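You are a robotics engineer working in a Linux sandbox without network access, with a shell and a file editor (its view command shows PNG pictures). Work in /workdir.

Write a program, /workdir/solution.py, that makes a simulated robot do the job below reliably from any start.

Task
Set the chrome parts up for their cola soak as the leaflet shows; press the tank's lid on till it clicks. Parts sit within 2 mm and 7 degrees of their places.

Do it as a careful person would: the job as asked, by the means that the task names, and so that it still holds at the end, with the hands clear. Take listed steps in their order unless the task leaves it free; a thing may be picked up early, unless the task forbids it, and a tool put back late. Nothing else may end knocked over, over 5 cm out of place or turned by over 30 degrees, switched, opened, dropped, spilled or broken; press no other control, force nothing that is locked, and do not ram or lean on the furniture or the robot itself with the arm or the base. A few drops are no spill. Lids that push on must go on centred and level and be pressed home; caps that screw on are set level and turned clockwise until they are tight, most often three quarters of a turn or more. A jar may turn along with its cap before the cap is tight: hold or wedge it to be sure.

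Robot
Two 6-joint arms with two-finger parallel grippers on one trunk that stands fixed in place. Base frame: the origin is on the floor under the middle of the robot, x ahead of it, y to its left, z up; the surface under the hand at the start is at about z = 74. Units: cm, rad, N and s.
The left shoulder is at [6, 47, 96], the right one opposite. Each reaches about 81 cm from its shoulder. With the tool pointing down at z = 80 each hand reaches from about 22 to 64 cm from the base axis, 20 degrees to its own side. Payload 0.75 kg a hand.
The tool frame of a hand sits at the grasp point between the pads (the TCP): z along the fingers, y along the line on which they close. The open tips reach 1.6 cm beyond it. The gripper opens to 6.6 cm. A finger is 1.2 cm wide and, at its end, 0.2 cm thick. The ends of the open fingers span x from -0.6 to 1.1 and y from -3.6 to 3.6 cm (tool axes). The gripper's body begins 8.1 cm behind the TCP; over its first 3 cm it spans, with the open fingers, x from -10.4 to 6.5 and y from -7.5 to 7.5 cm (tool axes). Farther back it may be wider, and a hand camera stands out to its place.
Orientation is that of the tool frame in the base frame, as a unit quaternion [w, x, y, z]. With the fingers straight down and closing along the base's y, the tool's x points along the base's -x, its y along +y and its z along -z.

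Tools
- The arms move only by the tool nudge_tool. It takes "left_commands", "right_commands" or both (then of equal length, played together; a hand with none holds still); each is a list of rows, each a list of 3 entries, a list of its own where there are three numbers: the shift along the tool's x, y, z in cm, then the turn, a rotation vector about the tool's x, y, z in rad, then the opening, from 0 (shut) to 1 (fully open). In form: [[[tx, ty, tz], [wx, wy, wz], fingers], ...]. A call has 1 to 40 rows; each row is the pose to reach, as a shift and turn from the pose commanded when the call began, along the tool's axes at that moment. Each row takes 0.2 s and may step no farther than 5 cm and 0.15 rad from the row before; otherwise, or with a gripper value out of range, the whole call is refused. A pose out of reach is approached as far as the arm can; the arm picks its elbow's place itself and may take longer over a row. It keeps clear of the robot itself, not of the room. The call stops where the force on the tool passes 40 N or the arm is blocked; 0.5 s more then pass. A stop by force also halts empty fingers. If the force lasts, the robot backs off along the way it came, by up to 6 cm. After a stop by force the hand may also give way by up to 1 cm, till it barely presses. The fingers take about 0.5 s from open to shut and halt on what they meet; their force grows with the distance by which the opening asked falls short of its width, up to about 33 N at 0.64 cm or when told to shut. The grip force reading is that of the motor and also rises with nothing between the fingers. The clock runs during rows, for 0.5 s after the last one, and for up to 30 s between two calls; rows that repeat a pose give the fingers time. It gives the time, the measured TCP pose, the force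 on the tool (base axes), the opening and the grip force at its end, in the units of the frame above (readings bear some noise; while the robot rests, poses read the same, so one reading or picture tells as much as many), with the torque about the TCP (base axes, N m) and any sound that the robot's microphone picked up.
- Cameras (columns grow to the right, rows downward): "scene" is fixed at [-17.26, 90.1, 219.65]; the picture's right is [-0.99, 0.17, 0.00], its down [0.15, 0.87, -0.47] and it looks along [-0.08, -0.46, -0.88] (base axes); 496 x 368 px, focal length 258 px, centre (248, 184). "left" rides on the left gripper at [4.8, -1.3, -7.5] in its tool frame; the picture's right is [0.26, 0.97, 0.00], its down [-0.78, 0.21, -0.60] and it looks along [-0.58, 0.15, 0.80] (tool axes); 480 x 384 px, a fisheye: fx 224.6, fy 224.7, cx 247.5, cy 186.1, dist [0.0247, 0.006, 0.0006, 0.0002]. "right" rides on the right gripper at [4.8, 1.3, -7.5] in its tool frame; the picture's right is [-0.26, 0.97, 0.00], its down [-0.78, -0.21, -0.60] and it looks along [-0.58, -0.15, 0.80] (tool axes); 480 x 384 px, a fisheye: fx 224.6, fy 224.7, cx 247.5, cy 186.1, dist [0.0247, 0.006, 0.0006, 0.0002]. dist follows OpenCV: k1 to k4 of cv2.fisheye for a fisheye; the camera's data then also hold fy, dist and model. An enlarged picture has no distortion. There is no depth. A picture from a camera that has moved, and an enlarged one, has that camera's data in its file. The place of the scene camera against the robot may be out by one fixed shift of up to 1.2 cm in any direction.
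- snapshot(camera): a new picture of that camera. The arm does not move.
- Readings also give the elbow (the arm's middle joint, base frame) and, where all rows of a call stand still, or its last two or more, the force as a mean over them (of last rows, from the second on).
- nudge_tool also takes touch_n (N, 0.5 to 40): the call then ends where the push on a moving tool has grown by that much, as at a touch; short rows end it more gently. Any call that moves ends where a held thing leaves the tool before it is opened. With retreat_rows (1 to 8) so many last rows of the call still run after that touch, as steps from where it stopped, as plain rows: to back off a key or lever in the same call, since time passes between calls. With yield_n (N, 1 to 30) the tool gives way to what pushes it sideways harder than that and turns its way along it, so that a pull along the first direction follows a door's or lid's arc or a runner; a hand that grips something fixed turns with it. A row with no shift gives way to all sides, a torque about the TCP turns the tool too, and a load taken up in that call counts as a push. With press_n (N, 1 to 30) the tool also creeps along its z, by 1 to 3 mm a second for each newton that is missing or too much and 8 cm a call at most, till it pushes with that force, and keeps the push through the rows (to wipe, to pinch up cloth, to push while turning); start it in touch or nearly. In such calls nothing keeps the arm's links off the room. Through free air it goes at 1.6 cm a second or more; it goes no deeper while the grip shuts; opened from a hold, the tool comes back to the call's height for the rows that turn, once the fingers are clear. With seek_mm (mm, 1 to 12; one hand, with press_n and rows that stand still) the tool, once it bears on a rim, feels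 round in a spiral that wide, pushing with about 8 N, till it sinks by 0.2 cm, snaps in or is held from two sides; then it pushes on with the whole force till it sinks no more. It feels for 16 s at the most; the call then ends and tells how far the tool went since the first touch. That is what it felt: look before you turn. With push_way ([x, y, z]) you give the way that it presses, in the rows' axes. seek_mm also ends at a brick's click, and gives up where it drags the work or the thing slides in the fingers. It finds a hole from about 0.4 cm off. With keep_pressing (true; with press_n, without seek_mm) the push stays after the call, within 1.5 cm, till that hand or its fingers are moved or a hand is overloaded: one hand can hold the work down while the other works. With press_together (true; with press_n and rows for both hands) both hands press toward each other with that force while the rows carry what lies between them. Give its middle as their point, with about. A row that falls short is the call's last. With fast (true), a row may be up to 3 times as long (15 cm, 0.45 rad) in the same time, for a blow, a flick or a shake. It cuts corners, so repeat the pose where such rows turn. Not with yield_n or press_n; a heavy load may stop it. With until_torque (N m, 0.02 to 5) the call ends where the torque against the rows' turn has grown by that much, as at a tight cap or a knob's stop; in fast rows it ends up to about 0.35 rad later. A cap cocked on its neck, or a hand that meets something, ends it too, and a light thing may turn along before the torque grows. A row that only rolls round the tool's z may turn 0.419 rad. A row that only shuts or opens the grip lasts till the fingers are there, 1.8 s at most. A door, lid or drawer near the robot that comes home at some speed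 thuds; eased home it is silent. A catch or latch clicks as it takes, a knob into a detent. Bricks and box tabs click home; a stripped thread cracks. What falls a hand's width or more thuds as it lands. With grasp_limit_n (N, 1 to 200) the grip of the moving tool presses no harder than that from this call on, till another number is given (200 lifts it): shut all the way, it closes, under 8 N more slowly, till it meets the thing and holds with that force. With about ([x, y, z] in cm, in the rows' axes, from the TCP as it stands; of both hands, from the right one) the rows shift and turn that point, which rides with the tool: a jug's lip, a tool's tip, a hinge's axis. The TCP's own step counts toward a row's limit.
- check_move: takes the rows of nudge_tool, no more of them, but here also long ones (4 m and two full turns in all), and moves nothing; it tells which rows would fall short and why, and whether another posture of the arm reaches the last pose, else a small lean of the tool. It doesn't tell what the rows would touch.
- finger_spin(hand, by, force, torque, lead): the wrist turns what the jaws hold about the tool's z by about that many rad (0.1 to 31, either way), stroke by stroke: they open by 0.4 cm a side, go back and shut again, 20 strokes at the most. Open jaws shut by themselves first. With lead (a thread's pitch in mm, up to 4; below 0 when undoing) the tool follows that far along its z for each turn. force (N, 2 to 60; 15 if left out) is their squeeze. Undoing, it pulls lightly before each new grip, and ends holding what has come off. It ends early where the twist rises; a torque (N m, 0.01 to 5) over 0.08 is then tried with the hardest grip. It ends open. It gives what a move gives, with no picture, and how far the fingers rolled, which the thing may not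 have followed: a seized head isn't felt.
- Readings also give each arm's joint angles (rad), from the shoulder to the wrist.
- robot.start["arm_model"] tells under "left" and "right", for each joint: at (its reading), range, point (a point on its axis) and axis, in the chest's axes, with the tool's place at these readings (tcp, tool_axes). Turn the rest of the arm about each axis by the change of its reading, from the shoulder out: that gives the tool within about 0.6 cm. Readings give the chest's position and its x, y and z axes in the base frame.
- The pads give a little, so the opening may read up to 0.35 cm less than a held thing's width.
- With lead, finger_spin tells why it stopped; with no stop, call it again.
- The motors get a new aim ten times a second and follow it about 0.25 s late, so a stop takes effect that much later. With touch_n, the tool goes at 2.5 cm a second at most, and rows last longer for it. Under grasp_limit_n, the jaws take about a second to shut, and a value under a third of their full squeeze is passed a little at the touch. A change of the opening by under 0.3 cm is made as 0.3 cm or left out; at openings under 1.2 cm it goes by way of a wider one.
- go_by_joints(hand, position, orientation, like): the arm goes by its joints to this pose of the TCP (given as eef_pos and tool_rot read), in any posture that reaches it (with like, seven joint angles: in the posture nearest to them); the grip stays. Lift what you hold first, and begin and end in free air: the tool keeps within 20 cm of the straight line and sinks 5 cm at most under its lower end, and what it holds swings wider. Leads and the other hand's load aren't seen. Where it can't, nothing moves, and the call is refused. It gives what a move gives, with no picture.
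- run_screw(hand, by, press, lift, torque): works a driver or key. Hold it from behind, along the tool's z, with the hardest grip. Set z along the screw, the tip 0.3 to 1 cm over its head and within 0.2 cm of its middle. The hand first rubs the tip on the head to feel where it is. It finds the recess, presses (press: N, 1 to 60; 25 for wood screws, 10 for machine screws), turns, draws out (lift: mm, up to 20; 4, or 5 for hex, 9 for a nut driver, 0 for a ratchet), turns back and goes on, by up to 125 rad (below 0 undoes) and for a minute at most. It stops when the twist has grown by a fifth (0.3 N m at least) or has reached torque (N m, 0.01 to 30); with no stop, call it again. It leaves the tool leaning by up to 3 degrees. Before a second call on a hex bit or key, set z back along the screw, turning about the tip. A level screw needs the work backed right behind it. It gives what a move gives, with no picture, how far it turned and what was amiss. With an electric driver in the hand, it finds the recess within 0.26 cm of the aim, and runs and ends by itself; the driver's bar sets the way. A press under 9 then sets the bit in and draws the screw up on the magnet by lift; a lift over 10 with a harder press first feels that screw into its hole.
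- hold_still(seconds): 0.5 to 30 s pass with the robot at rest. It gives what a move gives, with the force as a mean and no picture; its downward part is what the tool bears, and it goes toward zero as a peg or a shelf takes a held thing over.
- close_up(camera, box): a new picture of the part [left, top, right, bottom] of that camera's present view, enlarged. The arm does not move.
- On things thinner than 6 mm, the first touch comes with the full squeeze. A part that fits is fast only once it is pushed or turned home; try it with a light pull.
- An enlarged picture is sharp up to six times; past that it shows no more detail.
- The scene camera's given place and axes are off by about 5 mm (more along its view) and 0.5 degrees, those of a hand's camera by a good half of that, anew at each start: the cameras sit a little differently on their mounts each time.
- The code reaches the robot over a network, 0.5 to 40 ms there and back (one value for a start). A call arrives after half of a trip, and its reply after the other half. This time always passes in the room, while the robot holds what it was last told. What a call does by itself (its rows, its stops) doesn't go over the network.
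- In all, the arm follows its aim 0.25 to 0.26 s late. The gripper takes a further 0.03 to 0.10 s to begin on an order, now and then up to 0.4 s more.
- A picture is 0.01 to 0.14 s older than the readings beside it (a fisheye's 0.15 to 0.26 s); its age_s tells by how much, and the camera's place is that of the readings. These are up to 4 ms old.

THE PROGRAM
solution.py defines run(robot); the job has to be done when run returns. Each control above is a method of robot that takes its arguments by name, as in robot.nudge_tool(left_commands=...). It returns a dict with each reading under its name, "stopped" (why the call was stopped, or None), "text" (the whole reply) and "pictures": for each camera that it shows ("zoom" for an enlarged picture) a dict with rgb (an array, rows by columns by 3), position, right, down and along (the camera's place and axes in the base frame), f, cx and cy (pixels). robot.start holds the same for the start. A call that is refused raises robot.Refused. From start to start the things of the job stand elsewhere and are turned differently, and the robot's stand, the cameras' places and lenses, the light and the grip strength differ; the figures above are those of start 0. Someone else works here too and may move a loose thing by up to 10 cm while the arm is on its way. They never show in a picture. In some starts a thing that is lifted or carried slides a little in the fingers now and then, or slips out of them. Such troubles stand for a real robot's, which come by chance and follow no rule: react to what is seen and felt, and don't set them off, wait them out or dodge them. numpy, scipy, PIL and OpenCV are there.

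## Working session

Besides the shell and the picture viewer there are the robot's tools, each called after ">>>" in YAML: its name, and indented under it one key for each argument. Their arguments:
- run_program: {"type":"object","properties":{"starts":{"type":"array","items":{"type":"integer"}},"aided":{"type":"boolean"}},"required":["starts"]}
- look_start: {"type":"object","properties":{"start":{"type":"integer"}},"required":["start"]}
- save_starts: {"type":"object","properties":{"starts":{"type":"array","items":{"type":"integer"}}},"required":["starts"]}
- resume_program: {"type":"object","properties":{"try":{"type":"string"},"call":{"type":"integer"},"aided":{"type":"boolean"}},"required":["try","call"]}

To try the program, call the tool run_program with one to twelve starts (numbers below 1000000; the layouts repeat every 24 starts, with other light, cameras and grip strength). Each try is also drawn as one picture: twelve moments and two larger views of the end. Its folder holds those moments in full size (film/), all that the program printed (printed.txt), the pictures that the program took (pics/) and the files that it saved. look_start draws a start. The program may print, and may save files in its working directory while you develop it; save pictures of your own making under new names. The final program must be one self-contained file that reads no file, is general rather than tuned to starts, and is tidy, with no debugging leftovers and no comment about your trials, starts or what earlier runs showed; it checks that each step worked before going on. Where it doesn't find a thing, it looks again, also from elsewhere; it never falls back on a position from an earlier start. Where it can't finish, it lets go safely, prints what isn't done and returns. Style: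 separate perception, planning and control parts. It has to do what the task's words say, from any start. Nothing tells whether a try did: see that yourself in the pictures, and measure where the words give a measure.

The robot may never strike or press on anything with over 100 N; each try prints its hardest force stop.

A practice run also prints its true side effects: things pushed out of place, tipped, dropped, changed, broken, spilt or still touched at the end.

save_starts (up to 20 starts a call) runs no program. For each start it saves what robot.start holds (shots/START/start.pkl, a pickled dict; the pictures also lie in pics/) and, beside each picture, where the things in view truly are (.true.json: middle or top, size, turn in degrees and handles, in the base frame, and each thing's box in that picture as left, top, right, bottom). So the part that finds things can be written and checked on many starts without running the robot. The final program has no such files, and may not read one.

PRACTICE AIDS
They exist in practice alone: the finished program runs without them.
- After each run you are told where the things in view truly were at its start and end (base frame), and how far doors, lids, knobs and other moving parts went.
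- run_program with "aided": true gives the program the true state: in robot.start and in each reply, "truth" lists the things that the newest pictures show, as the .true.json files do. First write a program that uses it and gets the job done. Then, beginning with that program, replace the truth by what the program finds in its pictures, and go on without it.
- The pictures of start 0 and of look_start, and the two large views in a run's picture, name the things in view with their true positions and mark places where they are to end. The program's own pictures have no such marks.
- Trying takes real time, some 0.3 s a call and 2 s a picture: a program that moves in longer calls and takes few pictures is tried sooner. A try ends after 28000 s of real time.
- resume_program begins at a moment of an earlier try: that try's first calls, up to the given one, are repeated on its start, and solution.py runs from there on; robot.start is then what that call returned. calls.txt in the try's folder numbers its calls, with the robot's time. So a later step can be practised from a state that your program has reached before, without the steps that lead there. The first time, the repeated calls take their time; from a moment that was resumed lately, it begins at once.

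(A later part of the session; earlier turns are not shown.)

```bash
cd /workdir; cat src/50* src/55* src/60* src/65*
```

```text
# ======================================================================================
# Planning: the arm's kinematics and calibration
# ======================================================================================

JOINTS = [0, 1, 3, 4, 5, 6]  # the model's third joint is fixed


class Kinematics:
    """Forward and inverse kinematics of one arm in the base frame."""

    def __init__(self, model, chest):
        points = np.array(model['point'], float)
        upper = points[3] - points[1]
        self.shoulder = points[1] + chest
        self.upper = np.linalg.norm(upper)
        self.fore = np.linalg.norm(points[5] - points[3])
        self.hand = np.linalg.norm(model['tcp'] - points[5])
        self.bend = np.arccos(upper[2] / self.upper) - model['at'][1]
        self.sign = np.sign(model['axis'][0][2])

    def chain(self, q):
        """The tool's pose, and each joint's axis and a point on it."""
        turn = rot_z(self.sign * q[0])
        elbow = self.shoulder + turn @ rot_y(q[1] + self.bend)[:, 2] * self.upper
        fore = turn @ rot_y(q[1] + q[2])
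        wrist = elbow + fore[:, 2] * self.fore
        rolled = fore @ rot_z(self.sign * q[3])
        R = rolled @ rot_y(q[4]) @ rot_z(self.sign * q[5])
        axes = np.array([self.sign * UP, turn[:, 1], turn[:, 1], self.sign * fore[:, 2], rolled[:, 1],
                         self.sign * R[:, 2]])
        return (pose(wrist + R[:, 2] * self.hand, R), axes,
                np.array([self.shoulder, self.shoulder, elbow, wrist, wrist, wrist]))

    def forward(self, q):
        return self.chain(q)[0]

    def jacobian(self, q, point=None):
        T, axes, points = self.chain(q)
        return np.hstack([np.cross(axes, (T[:3, 3] if point is None else point) - points), axes]).T

    def inverse(self, T):
        """Joint angles (elbow up, wrist bent down) for one pose or many; out of reach, the stretched arm."""
        d = T[..., :3, 3] - self.hand * T[..., :3, 2] - self.shoulder
        span, azimuth = np.linalg.norm(d, axis=-1), np.arctan2(d[..., 1], d[..., 0])
        elbow = np.arccos(np.clip((span ** 2 - self.upper ** 2 - self.fore ** 2) / (2 * self.upper * self.fore), -1, 1))
        lean = (np.arccos(d[..., 2] / span)
                - np.arctan2(self.fore * np.sin(elbow), self.upper + self.fore * np.cos(elbow)))
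        ca, sa, cp, sp = np.cos(azimuth), np.sin(azimuth), np.cos(lean + elbow), np.sin(lean + elbow)
        fore = np.stack([ca * cp, sa * cp, -sp, -sa, ca, 0 * ca, ca * sp, sa * sp, cp], -1)
        M = fore.reshape(span.shape + (3, 3)) @ T[..., :3, :3]
        return np.stack([self.sign * azimuth, lean - self.bend, elbow + self.bend,
                         self.sign * np.arctan2(M[..., 1, 2], M[..., 0, 2]), np.arccos(np.clip(M[..., 2, 2], -1, 1)),
                         self.sign * np.arctan2(M[..., 2, 1], -M[..., 2, 0])], -1)


def strain(q):
    """How near postures are to the ends of the arm's reach and to its singular poses; inf beyond them."""
    _, lift, elbow, twist, bend, roll = np.moveaxis(q, -1, 0)
    allowed = (lift < 1.15) & (abs(elbow - 1.7) < 1.15) & (abs(twist) < 2.2) & (abs(bend - 1.2) < 0.9) & (abs(roll) < 2.9)
    excess = [(1.02 - elbow) / 0.26, abs(twist) / 1.5, (0.8 - bend) / 0.5, (bend - 1.85) / 0.25, (abs(roll) - 2.6) / 0.3]
    return np.where(allowed, (np.maximum(excess, 0) ** 2).sum(0), np.inf)


def camera_mount(side):
    """The hand camera's nominal pose in the tool frame."""
    s = 1 if side == 'left' else -1
    axes = np.array([[0.26 * s, 0.97, 0], [-0.78, 0.21 * s, -0.60], [-0.58, 0.15 * s, 0.80]]).T
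    return pose((4.8, -1.3 * s, -7.5), Rotation.from_matrix(axes).as_matrix())


class Calibration:
    """Kalman filter that turns an arm's joint readings into true poses in the world frame.

    State: lasting joint offsets, passing joint offsets, the shoulder's shift, the camera mount's error."""

    PASSING = np.array([0.4, 0.3, 0.4, 0.6, 0.5, 0.7]) * DEG

    def __init__(self, kinematics, side):
        self.kin = kinematics
        self.nominal_mount = camera_mount(side)
        self.x = np.zeros(21)
        self.P = np.diag(np.r_[np.array([1.5, 1.5, 2, 3, 3, 3.5]) * DEG, self.PASSING, 5.0, 5.0, 0.3,
                               [0.25] * 3, [0.3 * DEG] * 3] ** 2)
        self.last_q = None

    @property
    def offsets(self):
        return self.x[:6] + self.x[6:12]

    @property
    def mount(self):
        return moved(self.nominal_mount, self.x[15:])

    def tool(self, q):
        return shifted(self.kin.forward(q + self.offsets), self.x[12:15])

    def camera(self, q):
        return self.tool(q) @ self.mount

    def joints(self, T):
        """The readings at which the tool truly stands at T."""
        return self.kin.inverse(shifted(T, -self.x[12:15])) - self.offsets

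    def advance(self, q):
        """Lets the passing offsets fade with the way that the joints have gone."""
        if self.last_q is not None:
            keep = np.exp(-np.linalg.norm((q - self.last_q) * [2, 1, 1, 1, 1, 0.5]) / 1.5)
            fade = np.ones(21)
            fade[6:12] = keep
            self.x *= fade
            self.P *= np.outer(fade, fade)
            self.P[6:12, 6:12] += np.diag(self.PASSING ** 2) * (1 - keep ** 2 + 0.002)
        self.last_q = q

    def _sensitivity(self, q):
        J = self.kin.jacobian(q + self.offsets, self.camera(q)[:3, 3] - self.x[12:15])
        return np.hstack([J, J, np.eye(6)[:, :3], np.kron(np.eye(2), self.tool(q)[:3, :3])])

    def camera_spread(self, q):
        """Covariance of camera(q)."""
        H = self._sensitivity(q)
        return H @ self.P @ H.T

    def _correct(self, H, error, noise):
        gain = self.P @ H.T @ np.linalg.inv(H @ self.P @ H.T + noise)
        self.x = self.x + gain @ error
        self.P = self.P - gain @ H @ self.P
        self.P = (self.P + self.P.T) / 2

    def see_camera(self, q, T, noise):
        """Takes in a measured pose of the camera."""
        x0, P0 = self.x, self.P
        for _ in range(3):
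            H = self._sensitivity(q)
            error = difference(T, self.camera(q)) + H @ (self.x - x0)
            self.x, self.P = x0, P0
            self._correct(H, error, noise)

    def see_mount(self, mount, noise):
        """Takes in a measured pose of the camera in the tool frame."""
        self._correct(np.eye(21)[15:], difference(mount, self.mount), noise)


GRID_NOISE = np.diag([0.02] * 3 + [0.0005] * 3) ** 2


class Shot:
    """A hand camera's picture with the joint readings and the opening at which it was taken."""

    def __init__(self, picture, q, gap):
        self.picture, self.q, self.gap = picture, q, gap

    def view(self, cal, camera=None):
        view = View(self.picture, cal.camera(self.q) if camera is None else camera)
        view.blockers = [(shape, T, 0.08) for shape, T in hand_parts(view.T @ inv(cal.mount), self.gap)[:2]]
        return view


def anchor(cal, shot, origin):
    """Corrects the calibration by the grid in a picture; tells whether the grid was found."""
    cal.advance(shot.q)
    spread = cal.camera_spread(shot.q)
    view = shot.view(cal)
    for rough in (False, True)[int(np.trace(spread[:3, :3]) > 0.5 ** 2):]:
        found = fit_grid(view, origin, rough)
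        if found:
            noise = np.linalg.inv(4 * found[1]) + GRID_NOISE
            miss = difference(found[0], view.T)
            if miss @ np.linalg.solve(spread + noise + 16 * GRID_NOISE, miss) < 60:
                cal.see_camera(shot.q, found[0], noise)
                return True
    return False


def calibrate_arm(kinematics, side, shots):
    """An arm's calibration against the grid, up to a shift by whole heavy lines, and each shot's camera pose."""
    nominal = inv(camera_mount(side))
    tips = fit_shape(OPEN_TIPS, nominal, [View(shot.picture, np.eye(4)) for shot in shots[:6]],
                     spread_of(np.eye(3), 0.25, 0.3, -nominal[:3, 3]))
    for first in range(len(shots)):
        cal = Calibration(kinematics, side)
        cal.see_mount(inv(tips.T), np.diag([0.05] * 3 + [0.3 * DEG] * 3) ** 2)
        cameras = {}
        for shot in (shots[first:] + shots[:first]) * 2:
            if shot not in cameras and anchor(cal, shot, (0, 0)):
                cameras[shot] = cal.camera(shot.q)
        if len(cameras) >= 0.6 * len(shots):
            return cal, cameras
    raise Trouble(f'the {side} camera does not make out the grid on the board')


def calibrate(arms, shots):
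    """Calibrates both arms in one world frame; returns a crossing of heavy grid lines and the views."""
    results = [calibrate_arm(arm.kin, arm.side, shots[arm]) for arm in arms]
    period = 5 * GRID_PITCH
    phase = np.mean([np.exp(-2j * np.pi * cal.x[12:14] / period) for cal, _ in results], 0)
    origin = np.angle(phase) * period / (2 * np.pi)
    views = []
    for arm, (cal, cameras) in zip(arms, results):
        shift = np.r_[wrap(cal.x[12:14] + origin, period) - cal.x[12:14], 0]
        cal.x[12:15] += shift
        arm.cal = cal
        views += [shot.view(cal, shifted(camera, shift)) for shot, camera in cameras.items()]
    return origin, views


# ======================================================================================
# Planning: room to move
# ======================================================================================

CLUTTER_TOP = 83.0  # nothing on or beside the board is higher, save for the leaflet and the can behind it


class Room:
    """The board and the things on and about it."""

    def __init__(self):
        self.board = None
        self.things = []

    def one(self, kind):
        return next((thing for thing in self.things if thing.kind is kind), None)

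    def load(self, carrier):
        return [thing for thing in self.things if thing.rides(carrier)]

    def forget(self, thing):
        self.things = [other for other in self.things if other is not thing and not other.rides(thing)]

    def outside(self, points):
        """How far points keep from the leaflet, the robot's stand and what stands beside the board."""
        x, y, z = points.T
        beside = np.minimum(x - 20, np.minimum(self.board.left + 9 - y, y - self.board.right + 1))
        return np.minimum(self.board.near + 32.5 - x, np.maximum(beside, z - CLUTTER_TOP)).min()

    def above_ground(self, points):
        return (points[:, 2] - self.board.ground(points[:, 0], points[:, 1])).min()

    def gaps(self, parts, ignore=()):
        """The gap between some shapes and each of the things."""
        return np.array([min(gap_between(shape, T, thing.kind.body, thing.T) for shape, T in parts)
                         for thing in self.things if thing not in ignore] + [9.0])

    def crowding(self, tool, gap, ignore=(), least=0.03):
        """What it costs to have a hand at a pose: 0 with room to spare, inf where it touches something."""
        parts = hand_parts(tool, gap)
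        fingers, wrist = (np.vstack([apply(T, shape.corners) for shape, T in some]) for some in (parts[:2], parts[2:]))
        if self.above_ground(fingers) < 0.08 or self.above_ground(wrist) < 0.8 or self.outside(np.r_[fingers, wrist]) < 0:
            return np.inf
        gaps = np.minimum(self.gaps(parts[:2], ignore), self.gaps(parts[2:], ignore) - 0.4)
        return np.inf if gaps.min() < least else 3 * (np.maximum(0.5 - gaps, 0) ** 2 / 0.25).sum()

    def route(self, arm, goal):
        """Tool poses from over the arm's present pose to over the goal, only as high as the way calls for."""
        start, end = arm.q, arm.cal.joints(goal)
        count = int(max(np.linalg.norm(goal[:3, 3] - arm.T[:3, 3]), 20 * abs(end - start).max()) / 2.2) + 2
        load = self.load(arm)
        vias, heights = [], []
        for s in (1 - np.cos(np.linspace(0, np.pi, count + 1))) / 2:
            via = arm.cal.tool(start + (end - start) * s)
            via[2, 3] = arm.T[2, 3] + (goal[2, 3] - arm.T[2, 3]) * s
            for _ in range(40):
                parts = hand_parts(via, arm.gap) + [(thing.kind.body, via @ inv(arm.T) @ thing.T) for thing in load]
                points = np.vstack([apply(T, shape.corners) for shape, T in parts])
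                lack = 1.5 - min(self.above_ground(points), self.gaps(parts, load).min())
                lack = lack if load else max(lack, CLUTTER_TOP - points[:, 2].min())
                if lack < 0.01:
                    break
                via = raised(via, max(lack, 0.4))
            vias.append(via)
            heights.append(via[2, 3])
        heights = ndimage.maximum_filter1d(heights, 5)
        heights = np.minimum(np.maximum.accumulate(heights), np.maximum.accumulate(heights[::-1])[::-1])
        return [raised(via, height - via[2, 3]) for via, height in zip(vias, heights)]


# ======================================================================================
# Planning: grips and moves
# ======================================================================================

HOVER = 5.0
DETOUR = 1.8  # what it costs to set a thing down on the way, for the other arm to take it on
RELEASE = 0.45  # how much wider than a thing the fingers open to let it go


def approach_gap(grip):
    return min(FULL_OPENING, grip.width + 1.6)


class Access:
    """What it costs one arm to hold a thing at any of some poses, grip by grip. Room is checked on demand."""

    def __init__(self, room, arm, thing, poses, picking, grips=None, extra=0.0):
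        self.room, self.arm, self.thing, self.picking = room, arm, thing, picking
        self.grips = grips or thing.kind.grips
        self.poses = np.array(poses)
        self.tools = self.poses @ np.array([grip.T for grip in self.grips])[:, None]
        sight = unit(PINCH - arm.cal.mount[:3, 3])
        self.costs = (np.maximum(*(strain(arm.cal.joints(raised(self.tools, height))) for height in (0, HOVER + 2)))
                      + 2 * (1 + self.tools[..., 2, 2]) + 1 + self.tools[..., 2, :3] @ sight + extra)
        self.checked = np.zeros(self.costs.shape, bool)

    def refine(self, g):
        """Adds the crowding to a grip's cheapest pose; tells whether that was still to be done."""
        p = self.costs[g].argmin()
        if self.checked[g, p]:
            return False
        self.checked[g, p] = True
        grip, tool = self.grips[g], self.tools[g, p]
        gap = approach_gap(grip) if self.picking else min(FULL_OPENING, grip.width + RELEASE)
        ignore = [] if self.picking else [self.thing]
        crowding = self.room.crowding(tool, gap, ignore)
        if np.isfinite(crowding):
            crowding = max(crowding, self.room.crowding(raised(tool, 2.0), gap, [self.thing]))
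        self.costs[g, p] += crowding
        return True

    def options(self, count):
        """A plan for each of the cheapest grips."""
        plans = []
        while len(plans) < count and (plan := cheapest(self)):
            plans.append(plan)
            self.costs[self.grips.index(plan.grip)] = np.inf
        return plans


class Plan:
    """One arm's grip on a thing, with the thing's pose at each end of the move.

    offer is the plan by which the other arm holds the thing out to this one, if it does."""

    def __init__(self, cost, arm, thing, grip, poses, offer=None):
        self.cost, self.arm, self.thing, self.grip, self.poses, self.offer = cost, arm, thing, grip, poses, offer


def cheapest(*accesses):
    """The plan with the one grip that suits all these accesses of an arm best, or None."""
    first = accesses[0]
    while True:
        totals = sum(access.costs.min(1) for access in accesses) + [grip.cost for grip in first.grips]
        g = totals.argmin()
        if totals[g] == np.inf:
            return None
        if not any(access.refine(g) for access in accesses):
            poses = [access.poses[access.costs[g].argmin()] for access in accesses]
            return Plan(totals[g], first.arm, first.thing, first.grips[g], poses)


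def best_of(plans):
    return min((plan for plan in plans if plan), key=lambda plan: plan.cost, default=None)


def direct_plan(room, arms, thing, goals, extra=0.0):
    """One arm picks the thing up and sets it down at one of the goals."""
    return best_of(cheapest(Access(room, arm, thing, thing.T @ thing.kind.turns, True),
                            Access(room, arm, thing, goals, False, extra=extra)) for arm in arms)


def hands_apart(holding, taking):
    """Whether one hand can come to its grip on a thing while the other one holds it."""
    first = hand_parts(holding.T, holding.width + RELEASE)
    return all(gap_between(*a, *b) > (1.5 if WRIST in (a[0], b[0]) else 0.5) for back in (0, 3, 7)
               for a in first for b in hand_parts(taking.T @ pose(-back * UP), approach_gap(taking)))


def handover_plan(room, arms, thing, goals, extra=0.0):
    """One arm holds the thing out to the other, which takes it by another grip; so it is turned upright."""
    kind, plans = thing.kind, []
    air = np.array([pose((room.board.near + x, y, 93), R) @ pose(-kind.body.middle) for x in (-2, 3) for y in (-5, 0, 5)
                    for R in Rotation.random(1200, random_state=0).as_matrix()])
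    for giver, taker in (arms, arms[::-1]):
        picks = Access(room, giver, thing, thing.T @ kind.turns, True).options(20)
        ends = [(plan, turn) for plan in Access(room, taker, thing, goals, False, extra=extra).options(20)
                for turn in kind.turns[::1 if kind.period else 6]]
        if not picks or not ends:
            continue
        grips = [Grip(turn @ plan.grip.T, plan.grip.width) for plan, turn in ends]
        holding = Access(room, giver, thing, air, False, [plan.grip for plan in picks]).costs
        taking = Access(room, taker, thing, air, False, grips).costs
        totals = np.array([(costs + taking).min(1) + plan.cost for costs, plan in zip(holding, picks)])
        totals += [plan.cost for plan, _ in ends]
        for i, j in zip(*np.unravel_index(np.argsort(totals, None), totals.shape)):
            if totals[i, j] < np.inf and hands_apart(picks[i].grip, grips[j]):
                meeting = air[(holding[i] + taking[j]).argmin()]
                picks[i].poses.append(meeting)
                plans.append(Plan(totals[i, j], taker, thing, grips[j],
                                  [meeting, ends[j][0].poses[0] @ inv(ends[j][1])], picks[i]))
                break
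    return best_of(plans)


def seating_costs(room, arm, thing, stations):
    """By grip and station: about what it costs an arm to seat a thing when the tank stands there."""
    goals = np.array([seat.poses(seat.host_in_tank)[::1 if thing.kind.period else 2]
                      for seat in SEATS if seat.kind is thing.kind])
    access = Access(room, arm, thing, (stations[:, None, None] @ goals).reshape(-1, 4, 4), False)
    steep = access.tools[..., 2, 2] < -np.cos((23 if thing.kind.colour == 'grey' else 50) * DEG)
    return np.where(steep, access.costs, np.inf).reshape(-1, len(stations), *goals.shape[:2]).min(3).mean(2)


def station_costs(room, arms, stations):
    """For each station, about what it costs to draw the tank there and to bring the loose parts to it."""
    tank, total = room.one(tank_kind), 0
    for thing in room.things:
        if thing.kind.grips and thing.loose:
            picks = [Access(room, arm, thing, thing.T @ thing.kind.turns, True).costs.min(1)[:, None] for arm in arms]
            places = [Access(room, arm, tank, stations, False).costs if thing is tank
                      else seating_costs(room, arm, thing, stations) for arm in arms]
            direct = np.add(picks, places).min((0, 1))
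            if thing is tank:
                total += (direct + 1) * (abs(stations - tank.T).max((1, 2)) > 0)
            else:
                detour = DETOUR * (1 if thing.kind.body.radius < 7 else 5)
                total += np.minimum(direct, np.min(places, (0, 1)) + detour).clip(0, 15)
    return total


def plan_station(room, arms, stuck=()):
    """A place for the tank well within the arms' reach, and the things that are in its way there.

    The stuck things cannot be moved aside."""
    tank, footprint = room.one(tank_kind), Shape([block(8.2, 6.2, 0.8, -0.6, TANK_TOP)], spacing=1)
    stations = np.array([tank.T] + [pose((room.board.near + x, y, BOARD_Z), rot_z((yaw - 90) * DEG))
                                    for x in np.arange(6.5, 12, 1.6) for y in range(-14, 15, 2) for yaw in (-12, 0, 12)])
    others = [thing for thing in room.things if thing is not tank and not thing.rides(tank)]
    least = [min(0.8, gap_between(footprint, tank.T, thing.kind.body, thing.T)) for thing in others]
    best = (np.inf, None, [])
    for cost, station in sorted(zip(station_costs(room, arms, stations), stations), key=lambda option: option[0]):
        if cost >= best[0]:
            break
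        way = [moved(tank.T, difference(station, tank.T) * s) for s in (0.25, 0.5, 0.75)]
        blocking = [thing for thing, gap in zip(others, least)
                    if any(gap_between(footprint, T, thing.kind.body, thing.T) < gap for T in way)
                    or gap_between(footprint, station, thing.kind.body, thing.T) < (2.8 if thing.kind in SLOTTED else 1.5)]
        cost += sum(np.inf if thing in stuck or not thing.kind.grips else 0.8 if thing.kind.colour == 'grey' else 2
                    for thing in blocking)
        best = min(best, (cost, station, blocking), key=lambda option: option[0])
    if best[1] is None:
        raise Trouble('there is no room for the tank within reach')
    return best[1:]


def free_places(room, thing, rest, reserved=()):
    """Poses at which a thing can rest on level ground with room all round, and what speaks against each."""
    board, body, cell = room.board, thing.kind.body, 0.25
    corner = np.array([20, board.right - 1])
    free = np.zeros((int((board.near + 13) / cell), int((board.left - board.right + 2) / cell)), np.uint8)
    free[1:-1, 1:-1] = 1
    for shape, T in [(other.kind.body, other.T) for other in room.things if other is not thing] + list(reserved):
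        cells = np.round((apply(T, shape.corners)[:, :2] - corner) / cell).astype(np.int32)
        cv2.fillConvexPoly(free, cv2.convexHull(cells[:, ::-1].copy()), 0)
    places = np.array([pose((x, y, board.ground(x, y)), rot_z(yaw)) @ resting(body, rest)
                       for x in np.arange(27, 60, 2.0) for y in np.arange(board.right + 5, board.left - 4, 2.5)
                       for yaw in np.arange(0, 6.28, 30 * DEG)[:1 if rest[2, 2] > 0.9 and not thing.kind.period else None]])
    points = np.vstack([body.points[::4], body.face_points[::8]])
    x, y = np.moveaxis(points @ places[:, :2, :3].transpose(0, 2, 1) + places[:, None, :2, 3], 2, 0)
    space = ndimage.map_coordinates(ndimage.distance_transform_edt(free) * cell,
                                    [(x - corner[0]) / cell, (y - corner[1]) / cell], order=0).min(1)
    beyond = board.beyond(x, y)
    good = (space > 1.2) & ((beyond.min(1) > 0.8) | (beyond.max(1) < -0.4)) & (x.min(1) > 22.5)
    if not good.any():
        raise Trouble(f'there is no free place for the {thing.kind.name}')
    costs = np.linalg.norm(places[:, :3, 3] - thing.middle, axis=1) / 40 + np.maximum(4 - space, 0) / 2
    return places[good], (costs + 0.4 * (beyond.max(1) > 0))[good]


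def parking_places(room, arms, thing, station, rest=np.eye(3)):
    """Poses for a thing out of the tank's way, and their costs, which include that of going on to its seat."""
    tank = room.one(tank_kind)
    reserved = [(TANK_WALLS, moved(tank.T, difference(station, tank.T) * s)) for s in (0.5, 1)]
    places, costs = free_places(room, thing, rest, reserved)
    turns = thing.kind.turns[::1 if thing.kind.period else 3]
    places, costs = (places[:, None] @ turns).reshape(-1, 4, 4), np.repeat(costs, len(turns))
    onward = np.min([(Access(room, arm, thing, places, True).costs
                      + seating_costs(room, arm, thing, station[None])).min(0) for arm in arms], 0)
    return places, costs + np.minimum(onward, 12)


def lookouts(arm, eye):
    """Tool poses that put the camera at the eye, looking about straight down, with their costs; the best first."""
    tools = np.array([pose(eye, UPSIDE_DOWN @ rot_z(roll) @ rot_x(-pitch)) @ inv(arm.cal.mount)
                      for roll in np.arange(0, 360, 15) * DEG for pitch in np.array([10, 20, 30]) * DEG])
    corners = np.vstack([apply(T, shape.corners) for shape, T in hand_parts(np.eye(4), FULL_OPENING)])
    points = corners @ tools[:, :3, :3].transpose(0, 2, 1) + tools[:, None, :3, 3]
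    joints = arm.cal.joints(tools)
    costs = strain(joints) + 0.15 * abs(joints - arm.q).sum(1) + 0.8 * np.arccos(-(tools @ arm.cal.mount)[:, 2, 2])
    costs[(points[..., 2].min(1) < CLUTTER_TOP + 1) | (points[..., 0].max(1) > 69)] = np.inf
    return [(costs[k], tools[k]) for k in np.argsort(costs) if costs[k] < np.inf]


def viewpoint(arms, thing):
    """The cost, the arm and the tool pose of the look from above that shows most of a thing."""
    points, options = apply(thing.T, thing.kind.shape.points[::3]), []
    for arm, back, height in itertools.product(arms, (0, 4, 8, 12), (20, 23)):
        view, toward = View(arm.lens, None), unit((arm.kin.shoulder - thing.middle) * [1, 1, 0])
        for cost, tool in lookouts(arm, np.r_[thing.middle[:2], BOARD_Z + height] + back * toward)[:12]:
            view.T = tool @ arm.cal.mount
            view.blockers = [(shape, T, 0.3) for shape, T in hand_parts(tool, FULL_OPENING)[:2]]
            options.append((cost + back / 12 + height / 20 - 8 * in_sight(view, points).mean(), arm, tool))
    if not options:
        raise Trouble(f'no camera can get over the {thing.kind.name}')
    return min(options, key=lambda option: option[0])
```

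```bash
cd /workdir; cat src/70* src/75*
```

```text
# ======================================================================================
# Control: one arm
# ======================================================================================

class Friction:
    """Learns how far each joint rests from its command: a sag, and a play to either side of it."""

    SCATTER = np.array([1.5, 1.3, 1.8, 2.2, 2.4, 2.5]) * 1e-3
    USUAL = np.array([[0, -23, -8, 1, -1, 0], [2.2, 16.5, 4.5, 2.5, 3, 3]]).T * 1e-3
    SPREAD = np.array([[1, 5, 4, 2, 2.5, 1.2], [0.8, 2.5, 2, 1, 1.3, 1.2]]).T * 1e-3

    def __init__(self):
        self.x = self.USUAL.copy()
        self.P = np.array([np.diag(spread ** 2) for spread in self.SPREAD])

    def lead(self, way):
        return self.x[:, 0] + way * self.x[:, 1]

    def forget(self, travel):
        self.P[:, [0, 1], [0, 1]] += self.SPREAD ** 2 * (0.5 * min(travel, 1) + 0.005)

    def learn(self, way, lead, change):
        """A joint that has stayed where it was needs more lead than it had."""
        for j in np.nonzero(way)[0]:
            h, stuck = np.array([1, way[j]]), change[j] * way[j] < 6e-4
            variance = h @ self.P[j] @ h + self.SCATTER[j] ** 2
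            gain = self.P[j] @ h / variance
            self.x[j] += gain * np.clip(lead[j] - h @ self.x[j] + stuck * way[j] * variance ** 0.5, -0.015, 0.015)
            self.P[j] -= np.outer(gain, h @ self.P[j]) * (not stuck)
        self.x = np.clip(self.x, self.USUAL - 2.5 * self.SPREAD, self.USUAL + 2.5 * self.SPREAD)


class Arm:
    """Moves one arm. The joints stick, so each is led past its goal."""

    STIFFNESS = np.array([35000, 35000, 35000, 12000, 12000, 12000])  # N cm per rad

    def __init__(self, robot, side):
        self.robot, self.side, self.sign = robot, side, 1 if side == 'left' else -1
        self.kin = Kinematics(robot.start['arm_model'][side], np.round(robot.start['chest position'], 1))
        self.cal = Calibration(self.kin, side)
        self.friction = Friction()
        self.lens = robot.start['pictures'][side]
        self.gap = FULL_OPENING
        self.q, self.heard = None, ''
        self.read(robot.start)
        self.aim = self.kin.forward(self.q + self.friction.lead(0))

    def read(self, reply):
        """Takes the readings from a reply; the finer reading of the position sharpens the joint angles."""
        q = np.array(reply[self.side + '_joint angles'], float)[JOINTS]
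        J = self.kin.jacobian(q)[:3]
        miss = reply[self.side + '_eef_pos'] - self.kin.forward(q)[:3, 3]
        if self.q is not None:
            self.friction.forget(np.linalg.norm((q - self.q)[1:5]))
        self.q = q + J.T @ np.linalg.solve(J @ J.T + 300 * np.eye(3), miss)
        self.opening = reply[self.side + '_opening']
        self.force = np.array(reply[self.side + '_force'], float)
        self.heard += str(reply.get('heard') or '')
        self.cal.advance(self.q)

    @property
    def T(self):
        return self.cal.tool(self.q)

    def send(self, aims, gaps=None, **options):
        """Plays commanded poses (base frame) as rows, filling in rows where a step is too long."""
        gaps = [self.gap] * len(aims) if gaps is None else gaps
        rows, last = [], self.aim
        for aim, gap in zip(aims, gaps):
            step = difference(aim, last)
            count = int(max(np.linalg.norm(step[:3]) / 4.8, np.linalg.norm(step[3:]) / 0.145)) + 1
            rows += [(moved(last, step * k / count), gap) for k in range(1, count + 1)]
            last = aim
        for first in range(0, len(rows), 40):
            part = rows[first:first + 40]
            local = [(inv(self.aim) @ aim, gap) for aim, gap in part]
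            commands = [[T[:3, 3].tolist(), rot_log(T[:3, :3]).tolist(), float(np.clip(gap / FULL_OPENING, 0, 1))]
                        for T, gap in local]
            reply = self.robot.nudge_tool(**{self.side + '_commands': commands}, **options)
            self.read(reply)
            self.aim, self.gap = part[-1]
            if reply['stopped'] or 'out of reach' in reply['text']:
                self.aim = self.kin.forward(self.q + self.friction.lead(0))
                return reply['stopped'] or 'out of reach'
        return None

    def step(self, goal, way, push=None):
        """A short, exact move to joint readings; way tells for each joint the direction in which it goes.

        push is the downward force (N) with which the tool is to bear on what it may touch; None in free air."""
        start = self.q
        command = goal + self.friction.lead(way) - (push or 0) * self.kin.jacobian(goal)[2] / self.STIFFNESS
        aim = self.kin.forward(command)
        try:
            reply = self.robot.go_by_joints(
                hand=self.side, position=aim[:3, 3].tolist(), like=np.insert(command, 2, 0).tolist(),
                orientation=np.roll(Rotation.from_matrix(aim[:3, :3]).as_quat(), 1).tolist())
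        except self.robot.Refused:
            return self.send([aim] * 2)
        self.read(reply)
        self.aim = aim
        if push is None and not reply['stopped']:
            self.friction.learn(way, command - self.q, self.q - start)
        return reply['stopped']

    def follow(self, path, rest=1):
        """Follows joint readings row by row; returns why the arm stopped short, or None."""
        aims, last, way = [], self.q, np.zeros(6)
        for q in path:
            moving = abs(q - last) > 4e-4
            way = np.where(moving, np.sign(q - last), way)
            last = np.where(moving, q, last)
            aims.append(self.kin.forward(q + self.friction.lead(way)))
        return self.send(aims + aims[-1:] * rest)

    def close_in(self, T, weights, push=None):
        """One exact step toward T by those joints whose move gains more than it scatters."""
        J = weights[:, None] * self.kin.jacobian(self.q)
        miss = weights * difference(T, self.T)
        scatter = ((J * Friction.SCATTER) ** 2).sum(0)
        options = []
        for used in list(itertools.product((0, 1), repeat=6))[1:]:
            if push is not None and not used[1]:
                continue
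            change = np.linalg.solve((J * used).T @ (J * used) + 0.3 * np.eye(6), (J * used).T @ miss)
            options.append((((miss - J @ change) ** 2).sum() + scatter @ used, change))
        change = min(options, key=lambda option: option[0])[1]
        way = np.sign(np.round(change, 6))
        way[1] = 1 if push else way[1]
        return self.step(self.q + change, way, push)

    def sink(self, T, weights, pace=0.2, force=4.5):
        """Goes straight down toward T in short steps, till something bears the tool or it is well under T."""
        push, stalled, height = 0.0, False, self.T[2, 3] - T[2, 3]
        while height > -0.35 and push <= 11:
            ahead = 0 if stalled else np.clip(height, 0.05, pace)
            self.close_in(raised(T, height - ahead), np.r_[weights[:2], 1, weights[3:]], push)
            way, height = height - self.T[2, 3] + T[2, 3], self.T[2, 3] - T[2, 3]
            stalled = way < 0.3 * pace
            if stalled and push and self.force[2] > force:
                break
            push = push + 2.6 if stalled else max(0.0, push - 2)

    def settle(self, T, tolerance, tries=6, weights=np.array([1, 1, 0.4, 2, 2, 3])):
        """Creeps up on a pose in free air; returns the weighted distance that is left."""
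        for attempt in range(tries + 1):
            left = np.linalg.norm(weights * difference(T, self.T))
            if left < tolerance or attempt == tries:
                return left
            self.close_in(T, weights)

    def line(self, T, pace=2.0):
        """Moves the tool straight to T, by about pace cm a row."""
        start = self.T
        step = difference(T, start)
        count = int(max(np.linalg.norm(step[:3]), 30 * np.linalg.norm(step[3:])) / pace) + 1
        return self.follow([self.cal.joints(moved(start, step * k / count)) for k in range(1, count + 1)])

    def swing(self, T, pace=4.0):
        """Goes to T by the joints, keeping the tool's height even."""
        start, goal = self.q, self.cal.joints(T)
        z0 = self.T[2, 3]
        count = int(max(np.linalg.norm(T[:3, 3] - self.T[:3, 3]), 30 * abs(goal - start).max()) / pace * 1.3) + 2
        path = []
        for s in (1 - np.cos(np.pi * np.arange(1, count + 1) / count)) / 2:
            via = self.cal.tool(start + (goal - start) * s)
            via[2, 3] = max(via[2, 3], z0 + (T[2, 3] - z0) * s)
            path.append(self.cal.joints(via))
        return self.follow(path)

    def relax(self):
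        """Takes the lead off all joints, so that the tool stays where it is when the fingers move."""
        self.step(self.q, np.zeros(6), 0)

    def grip(self, gap, **options):
        return self.send([self.aim] * 3, [gap] * 3, **options)

    def park(self):
        """Takes the hand up and back to its own side."""
        home = pose((27, 36 * self.sign, 102), rot_z(-0.5 * self.sign) @ rot_y(np.pi))
        if np.linalg.norm(home[:3, 3] - self.T[:3, 3]) > 6:
            if self.T[2, 3] < CLUTTER_TOP + 3:
                self.line(raised(self.T, CLUTTER_TOP + 4 - self.T[2, 3]))
            self.swing(home)


# ======================================================================================
# Perception on the robot: looking at the room and at single things
# ======================================================================================

SURVEY_SPOTS = np.array([(42, 36), (57, 34), (57, 19), (54, 4), (44, 15), (34, 4), (34, 22)])
SURVEY_HEIGHT = 98.0
SURE = dict(yellow=0.2, blue=0.25, red=0.25, wood=0.2, glass=0.2, grey=0.2)  # the least quality of a true fit


class Eyes:
    """Takes pictures with the hands' cameras and keeps the things' poses up to date."""

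    def __init__(self, robot, arms, room):
        self.robot, self.arms, self.room = robot, arms, room
        self.rounds = 0

    def shoot(self, arm):
        arm.read(self.robot.hold_still(seconds=0.5))
        return Shot(self.robot.snapshot(camera=arm.side)['pictures'][arm.side], arm.q, arm.opening)

    def view(self, arm):
        shot = self.shoot(arm)
        anchor(arm.cal, shot, self.room.board.origin)
        view = shot.view(arm.cal)
        self.room.board.mute(view)
        return view

    def enlarged(self, arm, view, thing):
        """A closer picture of a thing, if it is small in the view."""
        uv = view.project(apply(thing.T, thing.kind.shape.corners))
        size = view.rgb.shape[1::-1]
        half = int(np.ptp(uv, axis=0).max() / 2) + 18
        if half > 130:
            return view
        x, y = np.clip((uv.max(0) + uv.min(0)) / 2, half, np.subtract(size, half)).astype(int).tolist()
        reply = self.robot.close_up(camera=arm.side, box=[x - half, y - half, x + half, y + half])
        closer = View(reply['pictures']['zoom'], view.T)
        closer.blockers = view.blockers
        self.room.board.mute(closer)
        return closer

    def tour(self, arm, take):
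        """Takes a picture from each of the spots over one arm's half of the table; each round has other spots."""
        shift = 2.5 * min(self.rounds, 1) * np.array([np.cos(2.4 * self.rounds), np.sin(2.4 * self.rounds)])
        pictures = []
        for x, y in SURVEY_SPOTS + shift:
            for _, tool in lookouts(arm, (x, y * arm.sign, SURVEY_HEIGHT))[:1]:
                arm.swing(tool)
                pictures.append(take(arm))
        arm.park()
        return pictures

    def survey(self):
        """Views of the whole work area. The first ones also calibrate the arms and show the board."""
        for arm in self.arms:
            arm.park()
        self.rounds += 1
        if self.room.board:
            return [view for arm in self.arms for view in self.tour(arm, self.view)]
        origin, views = calibrate(self.arms, {arm: self.tour(arm, self.shoot) for arm in self.arms})
        self.room.board = Board(views, origin)
        for view in views:
            self.room.board.mute(view)
        return views

    def recheck(self, views):
        """Forgets the things that the views do not show where they were; a loaded tank is sought at once."""
        room = self.room
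        for thing in [thing for thing in room.things if thing.loose]:
            load = room.load(thing)
            mark = max([thing] + load, key=lambda part: (part.kind is lid_kind, part.kind is rack_kind, part.middle[2]))
            if fit_in_survey(views, room.board, mark.kind, mark.T).quality > 0.2:
                continue
            room.forget(thing)
            for found in detect(views, room.board, [tank_kind], room.things) if load and thing.kind is tank_kind else ():
                thing.T = min(found.T @ tank_kind.turns, key=lambda T: abs(wrap(yaw_of(T) - yaw_of(thing.T))))
                room.things += [thing] + load

    def fit(self, arm, view, thing, *spreads):
        """Fits a thing in a view, leaving out what other things hide of it. A wider spread has to fit better."""
        blockers = [(LID_FRAME if other.kind is lid_kind else other.kind.body, other.T, 0.1)
                    for other in self.room.things if other is not thing and other.kind is not tank_kind]
        blockers += [(*part, 0.15) for other in self.arms if other is not arm for part in hand_parts(other.T, other.opening)]
        views = [self.enlarged(arm, view, thing)]
        fits = [fit_shape(thing.kind.shape, thing.T, views, spread, blockers) for spread in spreads]
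        return max(fits, key=lambda fit: fit.quality * 0.9 ** fits.index(fit))

    def update(self, arm, view, thing, *spreads):
        fit = self.fit(arm, view, thing, *spreads)
        if fit.quality < SURE[thing.kind.colour]:
            raise Trouble(f'the {thing.kind.name} does not show where it should be', thing)
        thing.T = fit.T

    def standing(self, arm, view, thing, shift=0.25):
        """Sharpens the pose of a thing that stands on the ground or in its place."""
        board, upright = self.room.board, tilt_of(thing.T) < 0.5
        turn = 45 * shift / thing.kind.body.radius if thing.kind.period or not upright else 0.01
        if thing.seat:
            thing.local = levelled(thing.local, thing.seat.local[2, 3])
            spread = spread_of(np.eye(3), (shift, shift, 0.04), (0.4, 0.4, turn))
        else:
            if upright and not board.astride(thing.kind.body, thing.T):
                thing.T = levelled(thing.T, board.ground(*thing.T[:2, 3]))
            spread = ground_spread(board, thing.kind, thing.T, shift, turn)
        self.update(arm, view, thing, spread)

    def through_lid(self, arm, view):
        """Sharpens the tank's pose by the rack in it, which shows through the lid's window."""
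        tank, rack = self.room.one(tank_kind), self.room.one(rack_kind)
        fit = self.fit(arm, view, rack, spread_of(np.eye(3), (0.15, 0.15, 0.03), (0.3, 0.3, 1)))
        if fit.quality < 0.15:
            raise Trouble('the tank does not show where it should be')
        tank.T = fit.T @ inv(rack.local)

    def held(self, arm, view, thing):
        """Measures how a thing sits in the fingers; it may have slid in them."""
        R, about = arm.T[:3, :3], apply(arm.T, PINCH) - thing.T[:3, 3]
        self.update(arm, view, thing, *(spread_of(R, (shift, 0.03, shift), (1.5, turn, 1.5), about)
                                        for shift, turn in ((0.12, 2), (0.35, 8))))

    def offered(self, arm, view, thing):
        """Measures where a thing is that the other hand holds out."""
        self.update(arm, view, thing, spread_of(np.eye(3), 0.2, 1.5, thing.middle - thing.T[:3, 3]))
```

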